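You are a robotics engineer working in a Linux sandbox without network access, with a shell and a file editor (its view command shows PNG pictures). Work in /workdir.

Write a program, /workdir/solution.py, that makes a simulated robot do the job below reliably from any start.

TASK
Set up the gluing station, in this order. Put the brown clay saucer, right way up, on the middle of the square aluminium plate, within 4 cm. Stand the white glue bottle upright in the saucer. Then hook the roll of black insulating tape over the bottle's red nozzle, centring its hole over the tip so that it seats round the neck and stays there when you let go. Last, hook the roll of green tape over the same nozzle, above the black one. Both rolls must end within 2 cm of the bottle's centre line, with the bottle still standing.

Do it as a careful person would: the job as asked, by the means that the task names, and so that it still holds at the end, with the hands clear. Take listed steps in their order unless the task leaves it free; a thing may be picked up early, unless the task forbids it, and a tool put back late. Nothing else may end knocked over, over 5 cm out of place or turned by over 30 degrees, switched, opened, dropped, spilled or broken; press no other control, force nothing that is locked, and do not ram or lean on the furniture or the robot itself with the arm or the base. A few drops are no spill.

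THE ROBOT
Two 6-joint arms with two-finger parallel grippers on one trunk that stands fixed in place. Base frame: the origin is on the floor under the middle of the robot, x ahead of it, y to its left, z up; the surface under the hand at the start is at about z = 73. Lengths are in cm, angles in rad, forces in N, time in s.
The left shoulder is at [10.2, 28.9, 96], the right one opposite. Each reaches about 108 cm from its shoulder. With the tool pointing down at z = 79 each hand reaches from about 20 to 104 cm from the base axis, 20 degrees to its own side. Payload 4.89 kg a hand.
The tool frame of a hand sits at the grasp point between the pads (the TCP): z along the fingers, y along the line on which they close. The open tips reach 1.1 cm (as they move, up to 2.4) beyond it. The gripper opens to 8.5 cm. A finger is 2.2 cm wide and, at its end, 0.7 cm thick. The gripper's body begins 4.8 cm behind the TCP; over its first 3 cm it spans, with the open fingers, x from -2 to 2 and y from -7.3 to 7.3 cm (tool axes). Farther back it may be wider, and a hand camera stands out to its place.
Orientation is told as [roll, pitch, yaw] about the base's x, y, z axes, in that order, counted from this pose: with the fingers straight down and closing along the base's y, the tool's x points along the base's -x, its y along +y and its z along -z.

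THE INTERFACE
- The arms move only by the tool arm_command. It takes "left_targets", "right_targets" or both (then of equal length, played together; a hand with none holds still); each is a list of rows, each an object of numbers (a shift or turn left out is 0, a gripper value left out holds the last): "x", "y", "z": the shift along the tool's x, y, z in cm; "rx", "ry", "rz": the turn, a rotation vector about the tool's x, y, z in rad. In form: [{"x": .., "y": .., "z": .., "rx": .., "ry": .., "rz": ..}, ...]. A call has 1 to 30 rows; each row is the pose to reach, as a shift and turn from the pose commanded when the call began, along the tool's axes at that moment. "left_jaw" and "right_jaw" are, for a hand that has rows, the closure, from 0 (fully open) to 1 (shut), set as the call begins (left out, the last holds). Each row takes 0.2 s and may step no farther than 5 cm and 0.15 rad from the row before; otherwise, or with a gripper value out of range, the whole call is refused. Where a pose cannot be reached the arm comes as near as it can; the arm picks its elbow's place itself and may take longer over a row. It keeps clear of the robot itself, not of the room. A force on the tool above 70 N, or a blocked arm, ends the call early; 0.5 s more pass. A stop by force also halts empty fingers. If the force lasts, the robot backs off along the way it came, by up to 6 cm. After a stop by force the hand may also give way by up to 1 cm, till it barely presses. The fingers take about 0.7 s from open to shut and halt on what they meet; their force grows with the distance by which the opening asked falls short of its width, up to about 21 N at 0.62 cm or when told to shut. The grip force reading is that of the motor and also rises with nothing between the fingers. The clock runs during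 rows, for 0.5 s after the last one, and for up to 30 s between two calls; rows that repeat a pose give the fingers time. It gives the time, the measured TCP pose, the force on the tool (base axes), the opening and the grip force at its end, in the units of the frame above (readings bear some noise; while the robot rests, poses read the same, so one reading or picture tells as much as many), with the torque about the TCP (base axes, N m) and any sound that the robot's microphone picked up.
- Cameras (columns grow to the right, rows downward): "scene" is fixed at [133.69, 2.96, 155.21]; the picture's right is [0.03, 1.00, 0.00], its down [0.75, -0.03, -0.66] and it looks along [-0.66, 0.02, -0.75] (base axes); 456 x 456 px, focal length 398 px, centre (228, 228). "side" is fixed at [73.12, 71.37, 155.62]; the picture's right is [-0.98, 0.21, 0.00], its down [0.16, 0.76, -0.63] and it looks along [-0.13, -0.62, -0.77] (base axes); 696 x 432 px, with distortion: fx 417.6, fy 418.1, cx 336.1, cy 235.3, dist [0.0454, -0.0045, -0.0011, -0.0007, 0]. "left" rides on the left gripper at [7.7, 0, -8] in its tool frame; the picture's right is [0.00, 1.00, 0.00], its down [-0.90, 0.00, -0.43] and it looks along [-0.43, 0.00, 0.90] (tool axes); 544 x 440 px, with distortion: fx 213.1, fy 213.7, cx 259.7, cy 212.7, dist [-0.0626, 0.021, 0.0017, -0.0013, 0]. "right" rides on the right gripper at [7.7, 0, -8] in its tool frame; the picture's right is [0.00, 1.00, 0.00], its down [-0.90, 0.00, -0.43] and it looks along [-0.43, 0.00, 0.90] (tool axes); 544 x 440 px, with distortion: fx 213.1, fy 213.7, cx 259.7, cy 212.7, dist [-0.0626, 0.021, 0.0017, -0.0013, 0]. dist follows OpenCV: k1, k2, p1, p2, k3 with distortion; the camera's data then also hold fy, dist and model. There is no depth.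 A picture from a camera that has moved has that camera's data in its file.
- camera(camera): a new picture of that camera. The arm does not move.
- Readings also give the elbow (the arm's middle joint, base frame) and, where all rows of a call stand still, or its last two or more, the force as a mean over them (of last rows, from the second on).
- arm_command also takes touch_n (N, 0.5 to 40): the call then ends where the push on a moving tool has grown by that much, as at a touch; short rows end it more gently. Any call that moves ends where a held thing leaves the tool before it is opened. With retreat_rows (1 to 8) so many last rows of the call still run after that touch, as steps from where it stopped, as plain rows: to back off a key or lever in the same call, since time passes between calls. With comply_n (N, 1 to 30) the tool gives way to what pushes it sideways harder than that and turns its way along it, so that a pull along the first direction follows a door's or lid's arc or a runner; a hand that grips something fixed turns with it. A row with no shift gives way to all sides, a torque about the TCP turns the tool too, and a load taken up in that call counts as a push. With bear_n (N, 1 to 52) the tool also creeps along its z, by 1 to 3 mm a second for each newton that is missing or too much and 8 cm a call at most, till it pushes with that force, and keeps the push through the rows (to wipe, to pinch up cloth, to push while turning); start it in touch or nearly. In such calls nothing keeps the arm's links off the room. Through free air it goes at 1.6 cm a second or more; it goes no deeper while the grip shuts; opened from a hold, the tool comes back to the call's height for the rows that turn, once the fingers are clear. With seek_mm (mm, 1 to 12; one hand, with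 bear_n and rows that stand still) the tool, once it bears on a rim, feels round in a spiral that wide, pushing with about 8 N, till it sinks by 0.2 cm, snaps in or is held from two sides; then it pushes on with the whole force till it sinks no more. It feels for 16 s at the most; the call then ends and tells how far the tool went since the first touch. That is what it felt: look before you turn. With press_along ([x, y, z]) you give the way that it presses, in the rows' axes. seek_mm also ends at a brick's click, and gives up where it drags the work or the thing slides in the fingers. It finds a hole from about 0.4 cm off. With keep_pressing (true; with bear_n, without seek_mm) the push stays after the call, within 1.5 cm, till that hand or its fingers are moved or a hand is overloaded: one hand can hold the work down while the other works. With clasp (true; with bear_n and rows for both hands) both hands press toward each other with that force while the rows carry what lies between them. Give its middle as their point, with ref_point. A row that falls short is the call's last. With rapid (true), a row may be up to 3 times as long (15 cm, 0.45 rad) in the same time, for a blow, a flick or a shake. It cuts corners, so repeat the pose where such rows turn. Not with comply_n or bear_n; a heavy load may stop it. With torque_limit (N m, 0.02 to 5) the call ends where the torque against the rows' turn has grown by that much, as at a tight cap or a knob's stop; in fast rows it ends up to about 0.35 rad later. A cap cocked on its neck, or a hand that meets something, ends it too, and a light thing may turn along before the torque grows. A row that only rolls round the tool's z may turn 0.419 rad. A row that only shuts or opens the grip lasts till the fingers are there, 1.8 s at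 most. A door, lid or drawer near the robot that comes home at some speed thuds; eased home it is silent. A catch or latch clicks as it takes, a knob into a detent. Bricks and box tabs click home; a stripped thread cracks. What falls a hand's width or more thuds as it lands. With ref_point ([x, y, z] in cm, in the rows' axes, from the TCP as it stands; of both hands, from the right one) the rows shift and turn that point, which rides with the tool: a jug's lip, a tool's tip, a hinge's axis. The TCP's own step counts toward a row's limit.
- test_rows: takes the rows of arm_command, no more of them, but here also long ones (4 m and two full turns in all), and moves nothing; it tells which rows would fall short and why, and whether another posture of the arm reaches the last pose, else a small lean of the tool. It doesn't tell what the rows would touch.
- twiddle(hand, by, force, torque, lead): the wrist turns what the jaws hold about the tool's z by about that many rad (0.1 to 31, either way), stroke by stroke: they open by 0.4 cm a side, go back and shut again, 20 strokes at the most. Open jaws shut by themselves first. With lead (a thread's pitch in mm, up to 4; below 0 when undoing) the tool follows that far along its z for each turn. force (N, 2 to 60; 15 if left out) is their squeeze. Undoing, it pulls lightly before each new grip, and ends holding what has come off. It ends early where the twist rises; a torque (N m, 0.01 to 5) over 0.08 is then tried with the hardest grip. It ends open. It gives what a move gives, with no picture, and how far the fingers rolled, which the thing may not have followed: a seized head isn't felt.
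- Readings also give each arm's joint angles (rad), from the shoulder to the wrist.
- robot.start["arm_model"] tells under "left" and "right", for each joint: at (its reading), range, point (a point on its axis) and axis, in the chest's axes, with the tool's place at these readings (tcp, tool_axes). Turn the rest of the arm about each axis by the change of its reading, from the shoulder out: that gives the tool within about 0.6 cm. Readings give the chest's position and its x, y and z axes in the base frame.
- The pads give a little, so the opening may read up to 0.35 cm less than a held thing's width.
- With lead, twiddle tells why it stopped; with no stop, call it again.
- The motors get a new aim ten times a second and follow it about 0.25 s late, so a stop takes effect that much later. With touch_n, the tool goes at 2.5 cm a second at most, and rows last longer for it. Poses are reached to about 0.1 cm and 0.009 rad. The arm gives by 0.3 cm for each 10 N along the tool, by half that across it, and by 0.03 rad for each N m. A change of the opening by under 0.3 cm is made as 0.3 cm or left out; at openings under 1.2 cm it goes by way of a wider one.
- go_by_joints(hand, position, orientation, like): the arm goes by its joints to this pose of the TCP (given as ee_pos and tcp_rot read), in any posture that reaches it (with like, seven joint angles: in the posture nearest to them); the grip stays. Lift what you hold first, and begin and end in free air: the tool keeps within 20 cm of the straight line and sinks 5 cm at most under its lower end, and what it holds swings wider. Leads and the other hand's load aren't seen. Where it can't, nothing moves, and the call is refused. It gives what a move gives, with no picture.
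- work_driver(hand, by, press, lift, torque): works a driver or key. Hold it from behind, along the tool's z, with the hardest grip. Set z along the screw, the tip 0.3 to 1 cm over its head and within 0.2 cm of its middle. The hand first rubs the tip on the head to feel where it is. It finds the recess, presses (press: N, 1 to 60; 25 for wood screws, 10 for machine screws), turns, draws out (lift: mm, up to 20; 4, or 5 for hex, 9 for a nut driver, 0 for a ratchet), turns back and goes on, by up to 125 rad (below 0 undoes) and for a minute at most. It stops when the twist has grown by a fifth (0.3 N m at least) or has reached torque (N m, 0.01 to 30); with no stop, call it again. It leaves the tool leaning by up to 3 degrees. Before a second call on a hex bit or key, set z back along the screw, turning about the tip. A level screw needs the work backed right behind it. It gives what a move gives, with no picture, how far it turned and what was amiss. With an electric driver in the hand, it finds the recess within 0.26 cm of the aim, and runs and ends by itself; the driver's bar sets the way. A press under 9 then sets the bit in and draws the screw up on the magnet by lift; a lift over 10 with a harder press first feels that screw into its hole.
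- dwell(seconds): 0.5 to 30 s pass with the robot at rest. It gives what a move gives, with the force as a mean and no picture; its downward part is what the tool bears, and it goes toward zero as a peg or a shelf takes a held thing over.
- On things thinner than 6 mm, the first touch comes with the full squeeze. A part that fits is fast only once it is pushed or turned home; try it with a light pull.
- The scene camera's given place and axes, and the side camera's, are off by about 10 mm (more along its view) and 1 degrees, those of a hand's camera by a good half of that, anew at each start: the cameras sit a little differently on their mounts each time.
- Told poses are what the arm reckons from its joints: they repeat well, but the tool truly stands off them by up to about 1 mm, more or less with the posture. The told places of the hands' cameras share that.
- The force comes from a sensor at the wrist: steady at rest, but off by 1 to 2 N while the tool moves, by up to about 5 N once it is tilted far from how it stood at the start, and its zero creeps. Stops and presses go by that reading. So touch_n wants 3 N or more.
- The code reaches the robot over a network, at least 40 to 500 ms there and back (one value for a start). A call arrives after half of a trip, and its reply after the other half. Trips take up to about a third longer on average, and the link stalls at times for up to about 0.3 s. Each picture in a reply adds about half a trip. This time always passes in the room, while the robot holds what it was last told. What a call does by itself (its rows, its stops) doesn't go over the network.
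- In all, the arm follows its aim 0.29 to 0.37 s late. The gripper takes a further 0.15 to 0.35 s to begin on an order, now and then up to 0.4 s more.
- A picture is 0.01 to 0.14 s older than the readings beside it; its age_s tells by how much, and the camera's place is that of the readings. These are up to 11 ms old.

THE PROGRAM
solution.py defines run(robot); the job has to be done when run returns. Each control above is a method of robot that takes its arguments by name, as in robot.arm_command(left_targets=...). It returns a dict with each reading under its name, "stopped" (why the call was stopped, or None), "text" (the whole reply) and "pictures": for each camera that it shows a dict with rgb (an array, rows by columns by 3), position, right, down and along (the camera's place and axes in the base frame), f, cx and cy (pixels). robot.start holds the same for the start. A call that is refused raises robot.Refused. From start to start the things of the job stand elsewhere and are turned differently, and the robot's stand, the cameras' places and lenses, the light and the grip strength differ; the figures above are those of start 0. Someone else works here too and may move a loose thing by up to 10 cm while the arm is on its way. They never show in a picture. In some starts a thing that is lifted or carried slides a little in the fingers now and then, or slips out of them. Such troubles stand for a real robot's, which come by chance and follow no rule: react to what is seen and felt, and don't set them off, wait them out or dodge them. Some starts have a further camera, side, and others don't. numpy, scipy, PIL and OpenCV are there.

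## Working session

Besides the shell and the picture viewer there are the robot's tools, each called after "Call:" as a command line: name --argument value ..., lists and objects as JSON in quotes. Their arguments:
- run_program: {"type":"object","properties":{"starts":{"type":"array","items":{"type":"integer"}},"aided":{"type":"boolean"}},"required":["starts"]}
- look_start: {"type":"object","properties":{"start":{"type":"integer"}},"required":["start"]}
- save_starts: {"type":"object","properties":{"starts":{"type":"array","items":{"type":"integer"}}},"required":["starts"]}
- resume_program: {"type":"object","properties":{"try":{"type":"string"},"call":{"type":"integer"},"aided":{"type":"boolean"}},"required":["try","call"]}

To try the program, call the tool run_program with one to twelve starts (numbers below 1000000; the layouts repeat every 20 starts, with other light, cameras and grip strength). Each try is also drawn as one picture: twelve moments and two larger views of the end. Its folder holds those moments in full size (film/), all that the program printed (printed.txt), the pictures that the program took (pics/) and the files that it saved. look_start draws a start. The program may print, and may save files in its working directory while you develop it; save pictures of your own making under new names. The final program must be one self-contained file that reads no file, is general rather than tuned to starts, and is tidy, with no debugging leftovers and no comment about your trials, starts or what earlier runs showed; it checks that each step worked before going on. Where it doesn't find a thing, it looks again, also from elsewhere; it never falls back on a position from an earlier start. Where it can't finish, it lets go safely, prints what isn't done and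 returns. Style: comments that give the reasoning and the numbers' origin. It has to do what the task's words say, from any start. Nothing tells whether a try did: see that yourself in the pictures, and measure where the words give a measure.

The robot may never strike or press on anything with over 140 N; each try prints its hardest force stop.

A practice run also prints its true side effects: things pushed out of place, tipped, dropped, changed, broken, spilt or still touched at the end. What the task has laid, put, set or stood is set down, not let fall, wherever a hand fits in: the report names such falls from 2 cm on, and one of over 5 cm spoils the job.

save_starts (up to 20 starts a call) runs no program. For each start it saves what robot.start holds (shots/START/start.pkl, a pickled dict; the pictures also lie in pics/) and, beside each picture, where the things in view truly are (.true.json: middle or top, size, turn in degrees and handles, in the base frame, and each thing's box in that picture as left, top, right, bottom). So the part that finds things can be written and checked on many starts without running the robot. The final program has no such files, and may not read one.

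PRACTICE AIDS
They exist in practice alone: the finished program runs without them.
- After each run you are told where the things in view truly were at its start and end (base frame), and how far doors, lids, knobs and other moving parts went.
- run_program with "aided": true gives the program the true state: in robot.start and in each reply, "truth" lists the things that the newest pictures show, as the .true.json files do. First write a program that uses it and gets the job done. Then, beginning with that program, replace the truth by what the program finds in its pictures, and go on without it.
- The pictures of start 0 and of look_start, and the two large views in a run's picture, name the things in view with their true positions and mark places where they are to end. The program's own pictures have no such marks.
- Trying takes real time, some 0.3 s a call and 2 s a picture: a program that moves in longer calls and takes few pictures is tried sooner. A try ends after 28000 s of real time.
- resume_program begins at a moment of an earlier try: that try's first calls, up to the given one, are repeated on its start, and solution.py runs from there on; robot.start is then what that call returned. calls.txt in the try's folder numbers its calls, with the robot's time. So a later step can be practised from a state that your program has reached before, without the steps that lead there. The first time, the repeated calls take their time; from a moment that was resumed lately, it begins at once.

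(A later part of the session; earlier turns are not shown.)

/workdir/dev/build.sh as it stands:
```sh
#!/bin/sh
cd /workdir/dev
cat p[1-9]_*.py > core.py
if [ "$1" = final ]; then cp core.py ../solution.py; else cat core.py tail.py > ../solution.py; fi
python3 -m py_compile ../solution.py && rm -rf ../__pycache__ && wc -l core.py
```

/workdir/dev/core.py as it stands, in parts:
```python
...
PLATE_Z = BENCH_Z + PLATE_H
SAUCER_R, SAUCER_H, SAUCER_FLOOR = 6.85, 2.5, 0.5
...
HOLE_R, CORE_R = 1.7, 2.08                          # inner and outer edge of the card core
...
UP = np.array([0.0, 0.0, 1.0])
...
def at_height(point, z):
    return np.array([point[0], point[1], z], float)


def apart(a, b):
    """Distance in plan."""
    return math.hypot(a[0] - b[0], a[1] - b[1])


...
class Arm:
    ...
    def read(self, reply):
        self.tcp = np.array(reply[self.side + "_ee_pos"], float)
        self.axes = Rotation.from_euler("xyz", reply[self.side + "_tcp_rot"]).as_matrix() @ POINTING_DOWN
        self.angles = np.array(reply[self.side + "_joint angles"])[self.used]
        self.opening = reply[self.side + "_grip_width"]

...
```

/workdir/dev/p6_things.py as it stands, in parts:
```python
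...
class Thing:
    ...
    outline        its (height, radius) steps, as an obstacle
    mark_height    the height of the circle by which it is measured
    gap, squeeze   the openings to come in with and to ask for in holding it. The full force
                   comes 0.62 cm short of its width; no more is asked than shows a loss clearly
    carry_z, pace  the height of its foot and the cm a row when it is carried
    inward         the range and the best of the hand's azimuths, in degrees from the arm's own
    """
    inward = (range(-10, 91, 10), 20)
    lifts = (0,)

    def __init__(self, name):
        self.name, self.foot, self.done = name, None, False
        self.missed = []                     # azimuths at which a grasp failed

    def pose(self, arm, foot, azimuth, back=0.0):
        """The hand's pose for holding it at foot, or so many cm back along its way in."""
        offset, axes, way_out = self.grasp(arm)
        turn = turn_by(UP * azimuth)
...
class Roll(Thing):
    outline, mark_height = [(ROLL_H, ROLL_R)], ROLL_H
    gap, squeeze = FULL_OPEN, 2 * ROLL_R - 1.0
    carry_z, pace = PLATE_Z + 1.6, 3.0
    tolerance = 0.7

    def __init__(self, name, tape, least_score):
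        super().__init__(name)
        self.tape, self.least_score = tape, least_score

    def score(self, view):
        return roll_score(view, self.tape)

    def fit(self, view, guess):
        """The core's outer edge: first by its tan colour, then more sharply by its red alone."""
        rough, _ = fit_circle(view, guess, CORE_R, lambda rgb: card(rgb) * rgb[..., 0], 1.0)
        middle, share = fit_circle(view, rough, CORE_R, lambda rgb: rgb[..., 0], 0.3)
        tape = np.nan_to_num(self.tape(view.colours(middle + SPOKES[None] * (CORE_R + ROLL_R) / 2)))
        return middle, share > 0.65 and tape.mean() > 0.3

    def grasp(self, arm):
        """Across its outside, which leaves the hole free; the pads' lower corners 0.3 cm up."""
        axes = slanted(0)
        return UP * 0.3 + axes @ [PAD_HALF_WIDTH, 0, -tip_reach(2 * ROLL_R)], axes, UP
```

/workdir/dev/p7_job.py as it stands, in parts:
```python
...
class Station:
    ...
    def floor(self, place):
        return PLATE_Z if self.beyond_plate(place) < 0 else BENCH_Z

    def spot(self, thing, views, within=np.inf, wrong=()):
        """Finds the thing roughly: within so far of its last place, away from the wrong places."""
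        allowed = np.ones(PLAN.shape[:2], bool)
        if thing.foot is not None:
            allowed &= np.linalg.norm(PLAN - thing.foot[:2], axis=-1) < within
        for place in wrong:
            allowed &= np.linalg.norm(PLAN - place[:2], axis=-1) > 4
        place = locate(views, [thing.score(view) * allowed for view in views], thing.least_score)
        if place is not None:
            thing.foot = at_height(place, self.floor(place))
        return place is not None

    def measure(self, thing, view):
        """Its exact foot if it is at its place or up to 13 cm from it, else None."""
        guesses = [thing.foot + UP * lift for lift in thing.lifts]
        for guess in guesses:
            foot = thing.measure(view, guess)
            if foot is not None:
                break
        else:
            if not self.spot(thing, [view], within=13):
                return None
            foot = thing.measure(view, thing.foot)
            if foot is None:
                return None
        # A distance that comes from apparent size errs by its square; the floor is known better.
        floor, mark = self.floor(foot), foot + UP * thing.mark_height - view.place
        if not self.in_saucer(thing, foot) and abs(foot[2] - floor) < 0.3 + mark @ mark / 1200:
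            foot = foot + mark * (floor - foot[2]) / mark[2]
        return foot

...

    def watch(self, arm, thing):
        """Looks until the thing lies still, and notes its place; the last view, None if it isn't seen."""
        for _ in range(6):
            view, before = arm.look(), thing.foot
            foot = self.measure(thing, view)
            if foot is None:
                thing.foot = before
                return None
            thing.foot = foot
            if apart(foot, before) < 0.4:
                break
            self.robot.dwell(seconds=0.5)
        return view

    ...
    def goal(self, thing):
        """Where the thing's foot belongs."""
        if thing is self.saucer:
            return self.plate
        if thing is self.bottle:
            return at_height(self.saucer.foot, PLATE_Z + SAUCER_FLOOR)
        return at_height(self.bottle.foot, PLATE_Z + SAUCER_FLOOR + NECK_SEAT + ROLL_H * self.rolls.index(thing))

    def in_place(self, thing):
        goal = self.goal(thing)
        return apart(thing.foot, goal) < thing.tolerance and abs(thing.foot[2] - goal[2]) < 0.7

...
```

View /workdir/view/ex.png

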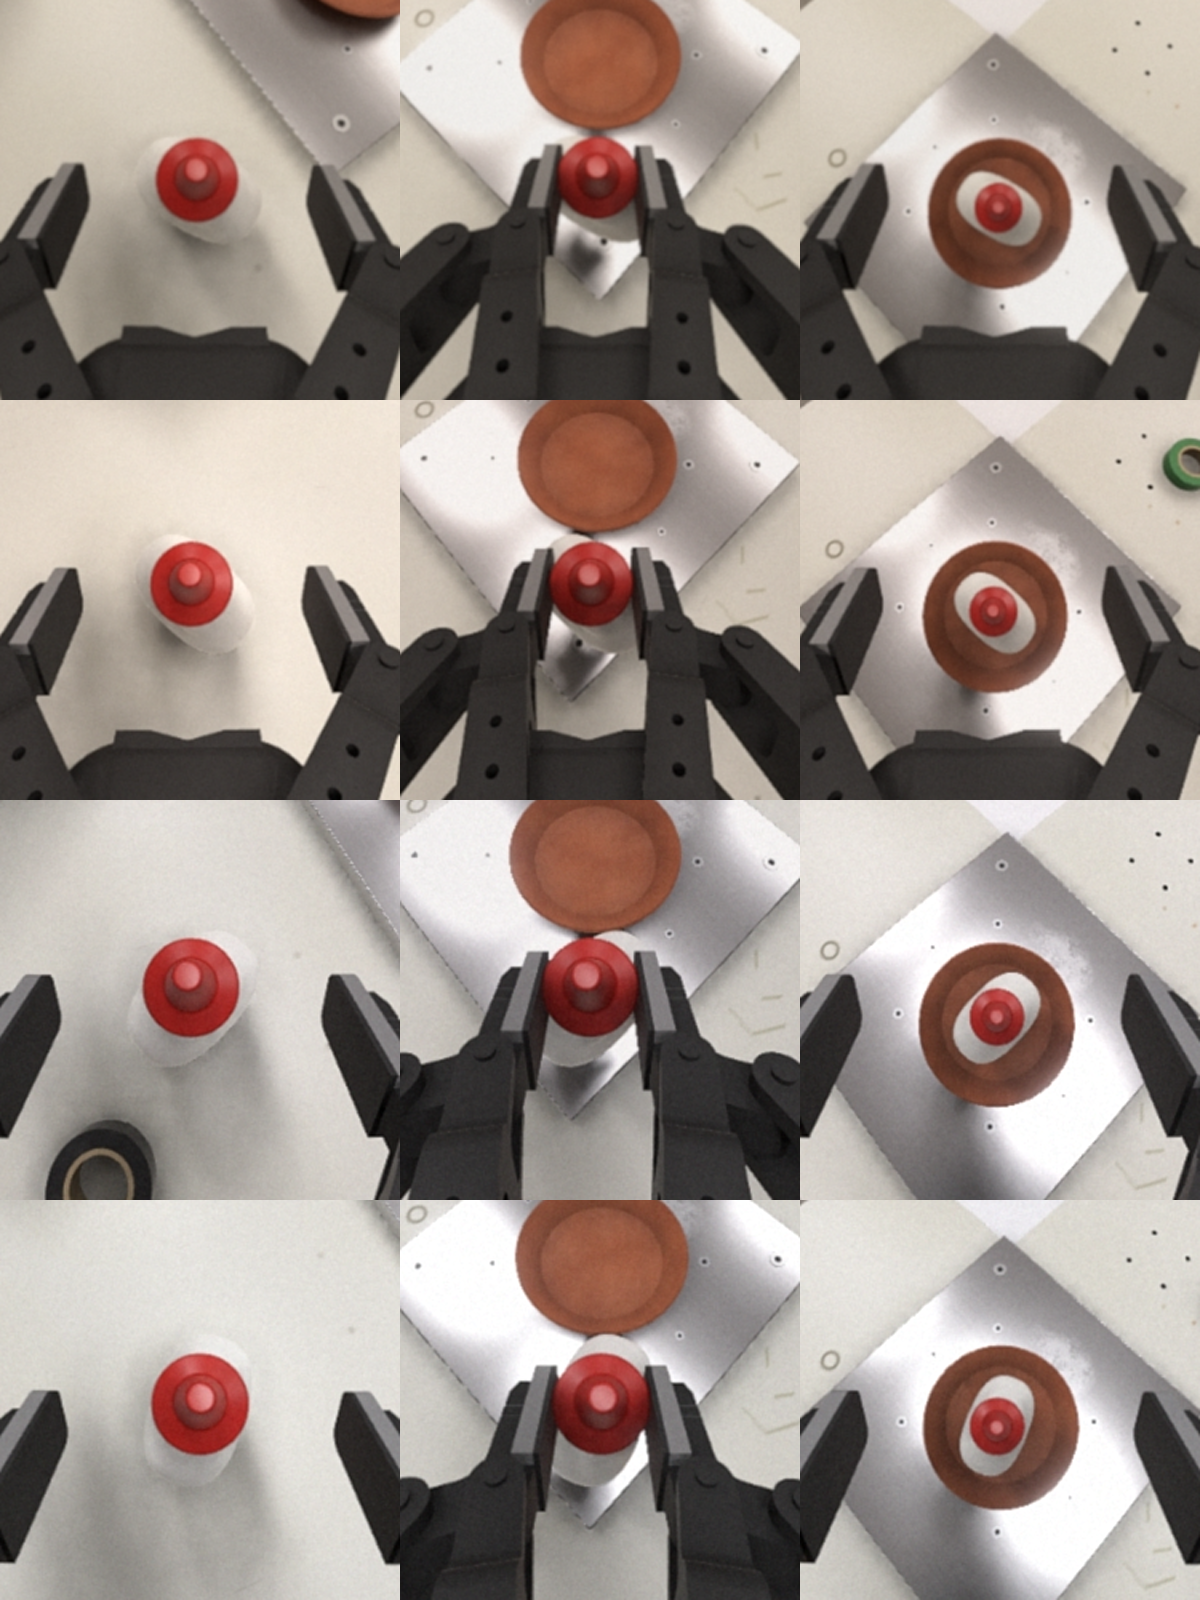

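```bash
cd /workdir; python3 - <<'EOF'
p='/workdir/dev/p7_job.py'; s=open(p).read()
a=s.index("    def measure(self, thing, view):"); b=s.index("    def watch(self")
s=s[:a]+'''    def support(self, thing, place):
        """The height of the thing's foot if it rests properly at this place."""
        if isinstance(thing, Roll) and self.bottle.done and apart(place, self.bottle.foot) < HOLE_R:
            return self.goal(thing)[2]
        if thing is not self.saucer and self.saucer.done and apart(place, self.saucer.foot) < SAUCER_R - 1.5:
            return PLATE_Z + SAUCER_FLOOR
        return self.floor(place)

    def measure(self, thing, view):
        """Its exact foot if it is at its place, at its goal or up to 13 cm from its place; else None."""
        foot = thing.measure(view, thing.foot)
        if foot is None and isinstance(thing, Roll) and apart(thing.foot, self.bottle.foot) < 13:
            foot = thing.measure(view, self.goal(thing))
        if foot is None and self.spot(thing, [view], within=13):
            foot = thing.measure(view, thing.foot)
        if foot is None:
            return None
        # A distance from apparent size errs by its square, so a support that fits is the better guide.
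        z, sight = self.support(thing, foot), foot + UP * thing.mark_height - view.place
        if abs(foot[2] - z) < thing.height_doubt + sight @ sight / 1200:
            foot = foot + sight * (z - foot[2]) / sight[2]
        return foot

'''+s[b:]
s=s.replace("thing.foot = at_height(place, self.floor(place))","thing.foot = at_height(place, self.floor(place))")
s=s.replace("abs(thing.foot[2] - goal[2]) < 0.7","abs(thing.foot[2] - goal[2]) < 0.1")
open(p,'w').write(s)
p='/workdir/dev/p6_things.py'; s=open(p).read()
s=s.replace("    lifts = (0,)\n","    height_doubt = 1.5\n").replace("    tolerance = 0.7\n","    tolerance, height_doubt = 0.7, 0.25\n")
s=s.replace("lambda rgb: rgb[..., 0], 0.3)","lambda rgb: rgb[..., 0], 0.3)")
open(p,'w').write(s)
EOF
dev/build.sh; grep -h -B3 -A6 "slipped" runs/007_start{5,10}/out.txt | cut -c1-200 | head -50; grep -h hook runs/007_start{3,14,16,18}/out.txt | grep -v "pic" | cut -c1-150 | grep -v "^#.* hook n"
```

```text
1038 core.py
    watch glue bottle [94.52  0.5  74.8 ]
#152 t264.7 l set_opening<pick n5 [93.86, 1.18, 89.51] w2.92 Fz0.8  
#153 t266.2 l  n10 [90.26, 4.68, 93.32] w2.04 Fz0.6 stopped in row 5 (left hand): th 
The glue bottle: it slipped out of the fingers.
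#154 t268.4 l set_opening<let_go n5 [90.24, 4.7, 93.32] w4.44 Fz0.4  
#155 t270.7 l set_opening<let_go n5 [90.24, 4.7, 93.32] w8.48 Fz0.3  
#156 t272.3 l let_go n4 [90.24, 4.69, 97.81] w8.48 Fz0.4  
#157 t274.1 l travel<find n5 [90.97, 4.06, 98.25] w8.48 Fz0.1  
#158 pic left watch<_spy_watch 
#159 t275.4 dwell 
--
    watch glue bottle [94.36  0.42 74.81]
#185 t314.1 l set_opening<pick n5 [93.73, 1.1, 89.5] w2.92 Fz0.6  
#186 t315.5 l  n10 [90.19, 4.63, 93.33] w2.16 Fz0.3 stopped in row 5 (left hand): th glu(94.1, 0.4, 83.5)t0
The glue bottle: it slipped out of the fingers.
#187 t317.9 l set_opening<let_go n5 [90.17, 4.66, 93.33] w4.44 Fz0.8  
#188 t320.3 l set_opening<let_go n5 [90.17, 4.66, 93.33] w8.52 Fz0.5  
#189 t321.8 l let_go n4 [90.18, 4.67, 97.87] w8.52 Fz0.6  
#190 t323.6 l travel<find n5 [90.87, 3.9, 98.22] w8.52 Fz0.2  
#191 pic left watch<_spy_watch 
#192 t324.9 dwell 
--
    watch glue bottle [93.6   4.82 74.51]
#74 t162.3 l set_opening<pick n5 [92.82, 5.47, 89.31] w3.11 Fz-0.7  
#75 t164.2 l  n10 [88.81, 9.45, 93.36] w2.16 Fz-1.4 stopped in row 5 (left hand): th glu(92.8, 5.7, 83.5)t0
The glue bottle: it slipped out of the fingers.
#76 t166.7 l set_opening<let_go n5 [88.81, 9.47, 93.37] w4.45 Fz-0.9  
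#77 t169.4 l set_opening<let_go n5 [88.81, 9.47, 93.37] w8.51 Fz-1.0  
#78 t171.3 l let_go n4 [88.79, 9.47, 97.85] w8.51 Fz-1.3  
#79 t173.4 l travel<find n5 [89.54, 8.82, 98.33] w8.51 Fz-0.9  
#80 pic left watch<_spy_watch 
#81 t175.8 dwell 
    hook [ 0.03 -0.15  0.07] [ 0.05 -0.04  0.07] [0.21 0.   0.  ]
    hook [-0.01 -0.16  0.05] [ 0.02 -0.06  0.07] [-0.05 -0.06  0.  ]
#79 t161.8 l lower<hook n28 [93.5, 5.49, 89.34] w6.04 Fz2.5 stopped in row 25 (left hand): t ins(94.0, 5.1, 87.8)t0 ins(65.5, -34.1, 73.9)t0
    hook [ 0.09 -0.15  0.01] [ 0.28 -0.07  0.95] [ 0.33 -0.1   0.  ]
    hook [ 0.05 -0.14 -0.02] [ 0.25 -0.04  0.67] [-0.11  0.01  0.  ]
#102 t203.4 r lower<hook n17 [93.68, 4.67, 91.19] w6.01 Fz0.5 stopped in row 14 (right hand):  ins(94.0, 5.1, 87.8)t0 ins(94.0, 5.0, 89.7)t0
    hook [ 0.01 -0.04  0.03] [ 0.03  0.01 -0.03] [0.04 0.07 0.  ]
    hook [-0.01 -0.03  0.04] [ 0.02 -0.02 -0.11] [-0.03 -0.01  0.  ]
#74 t141.9 l lower<hook n26 [88.96, 1.23, 89.27] w6.01 Fz1.2 stopped in row 23 (left hand): t ins(89.4, 0.8, 87.8)t0 ins(89.9, -36.6, 73.9)t0
    hook [ 0.01 -0.13  0.06] [ 0.23 -0.01  0.95] [ 0.2  -0.08  0.  ]
    hook [ 0.   -0.14  0.08] [ 0.21 -0.01  0.69] [-0.04  0.04  0.  ]
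#99 t187.4 r lower<hook n16 [89.17, 0.55, 91.2] w6.17 Fz1.5 stopped in row 12 (right hand):  ins(89.4, 0.8, 87.8)t0 ins(89.4, 0.8, 89.7)t0
    hook [-0.02 -0.09 -0.12] [ 0.05 -0.05  0.09] [-0.   -0.02  0.  ]
    hook [ 0.01 -0.09 -0.05] [ 0.09 -0.07  0.1 ] [ 0.02 -0.05  0.  ]
#64 t116.1 l lower<hook n27 [88.51, 6.3, 89.34] w6.16 Fz1.5 stopped in row 24 (left hand): t ins(88.9, 5.9, 87.8)t0
    hook [ 0.01  0.06 -0.07] [0.2  0.01 1.14] [ 0.29 -0.06  0.  ]
    hook [ 0.03  0.08 -0.09] [0.2  0.02 0.7 ] [-0.13  0.07  0.  ]
#87 t151.9 r lower<hook n16 [88.64, 5.52, 91.25] w6.16 Fz1.5 stopped in row 13 (right hand):  ins(88.9, 5.9, 87.8)t0 ins(89.0, 5.9, 89.7)t0
    hook [ 0.17 -0.25 -0.92] [ 0.03 -0.03  0.04] [-0.09  0.1   0.  ]
    hook [ 0.2  -0.27 -0.95] [ 0.05 -0.04  0.04] [-0.05  0.    0.  ]
#65 t135.2 l lower<hook n27 [88.65, -4.01, 90.24] w6.04 Fz0.3 stopped in row 24 (left hand): t ins(89.3, -4.6, 87.8)t1 ins(96.8, -26.2, 73.9)t0
    hook [ 0.11 -0.1   0.05] [ 0.21 -0.1   1.3 ] [ 0.28 -0.07  0.  ]
    hook [ 0.07 -0.1   0.03] [ 0.2  -0.08  1.05] [-0.08 -0.04  0.  ]
#88 t178.8 r lower<hook n15 [88.87, -4.99, 91.1] w6.16 Fz1.3 stopped in row 13 (right hand):  ins(89.2, -4.6, 87.8)t0 ins(89.2, -4.6, 89.7)t0
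```

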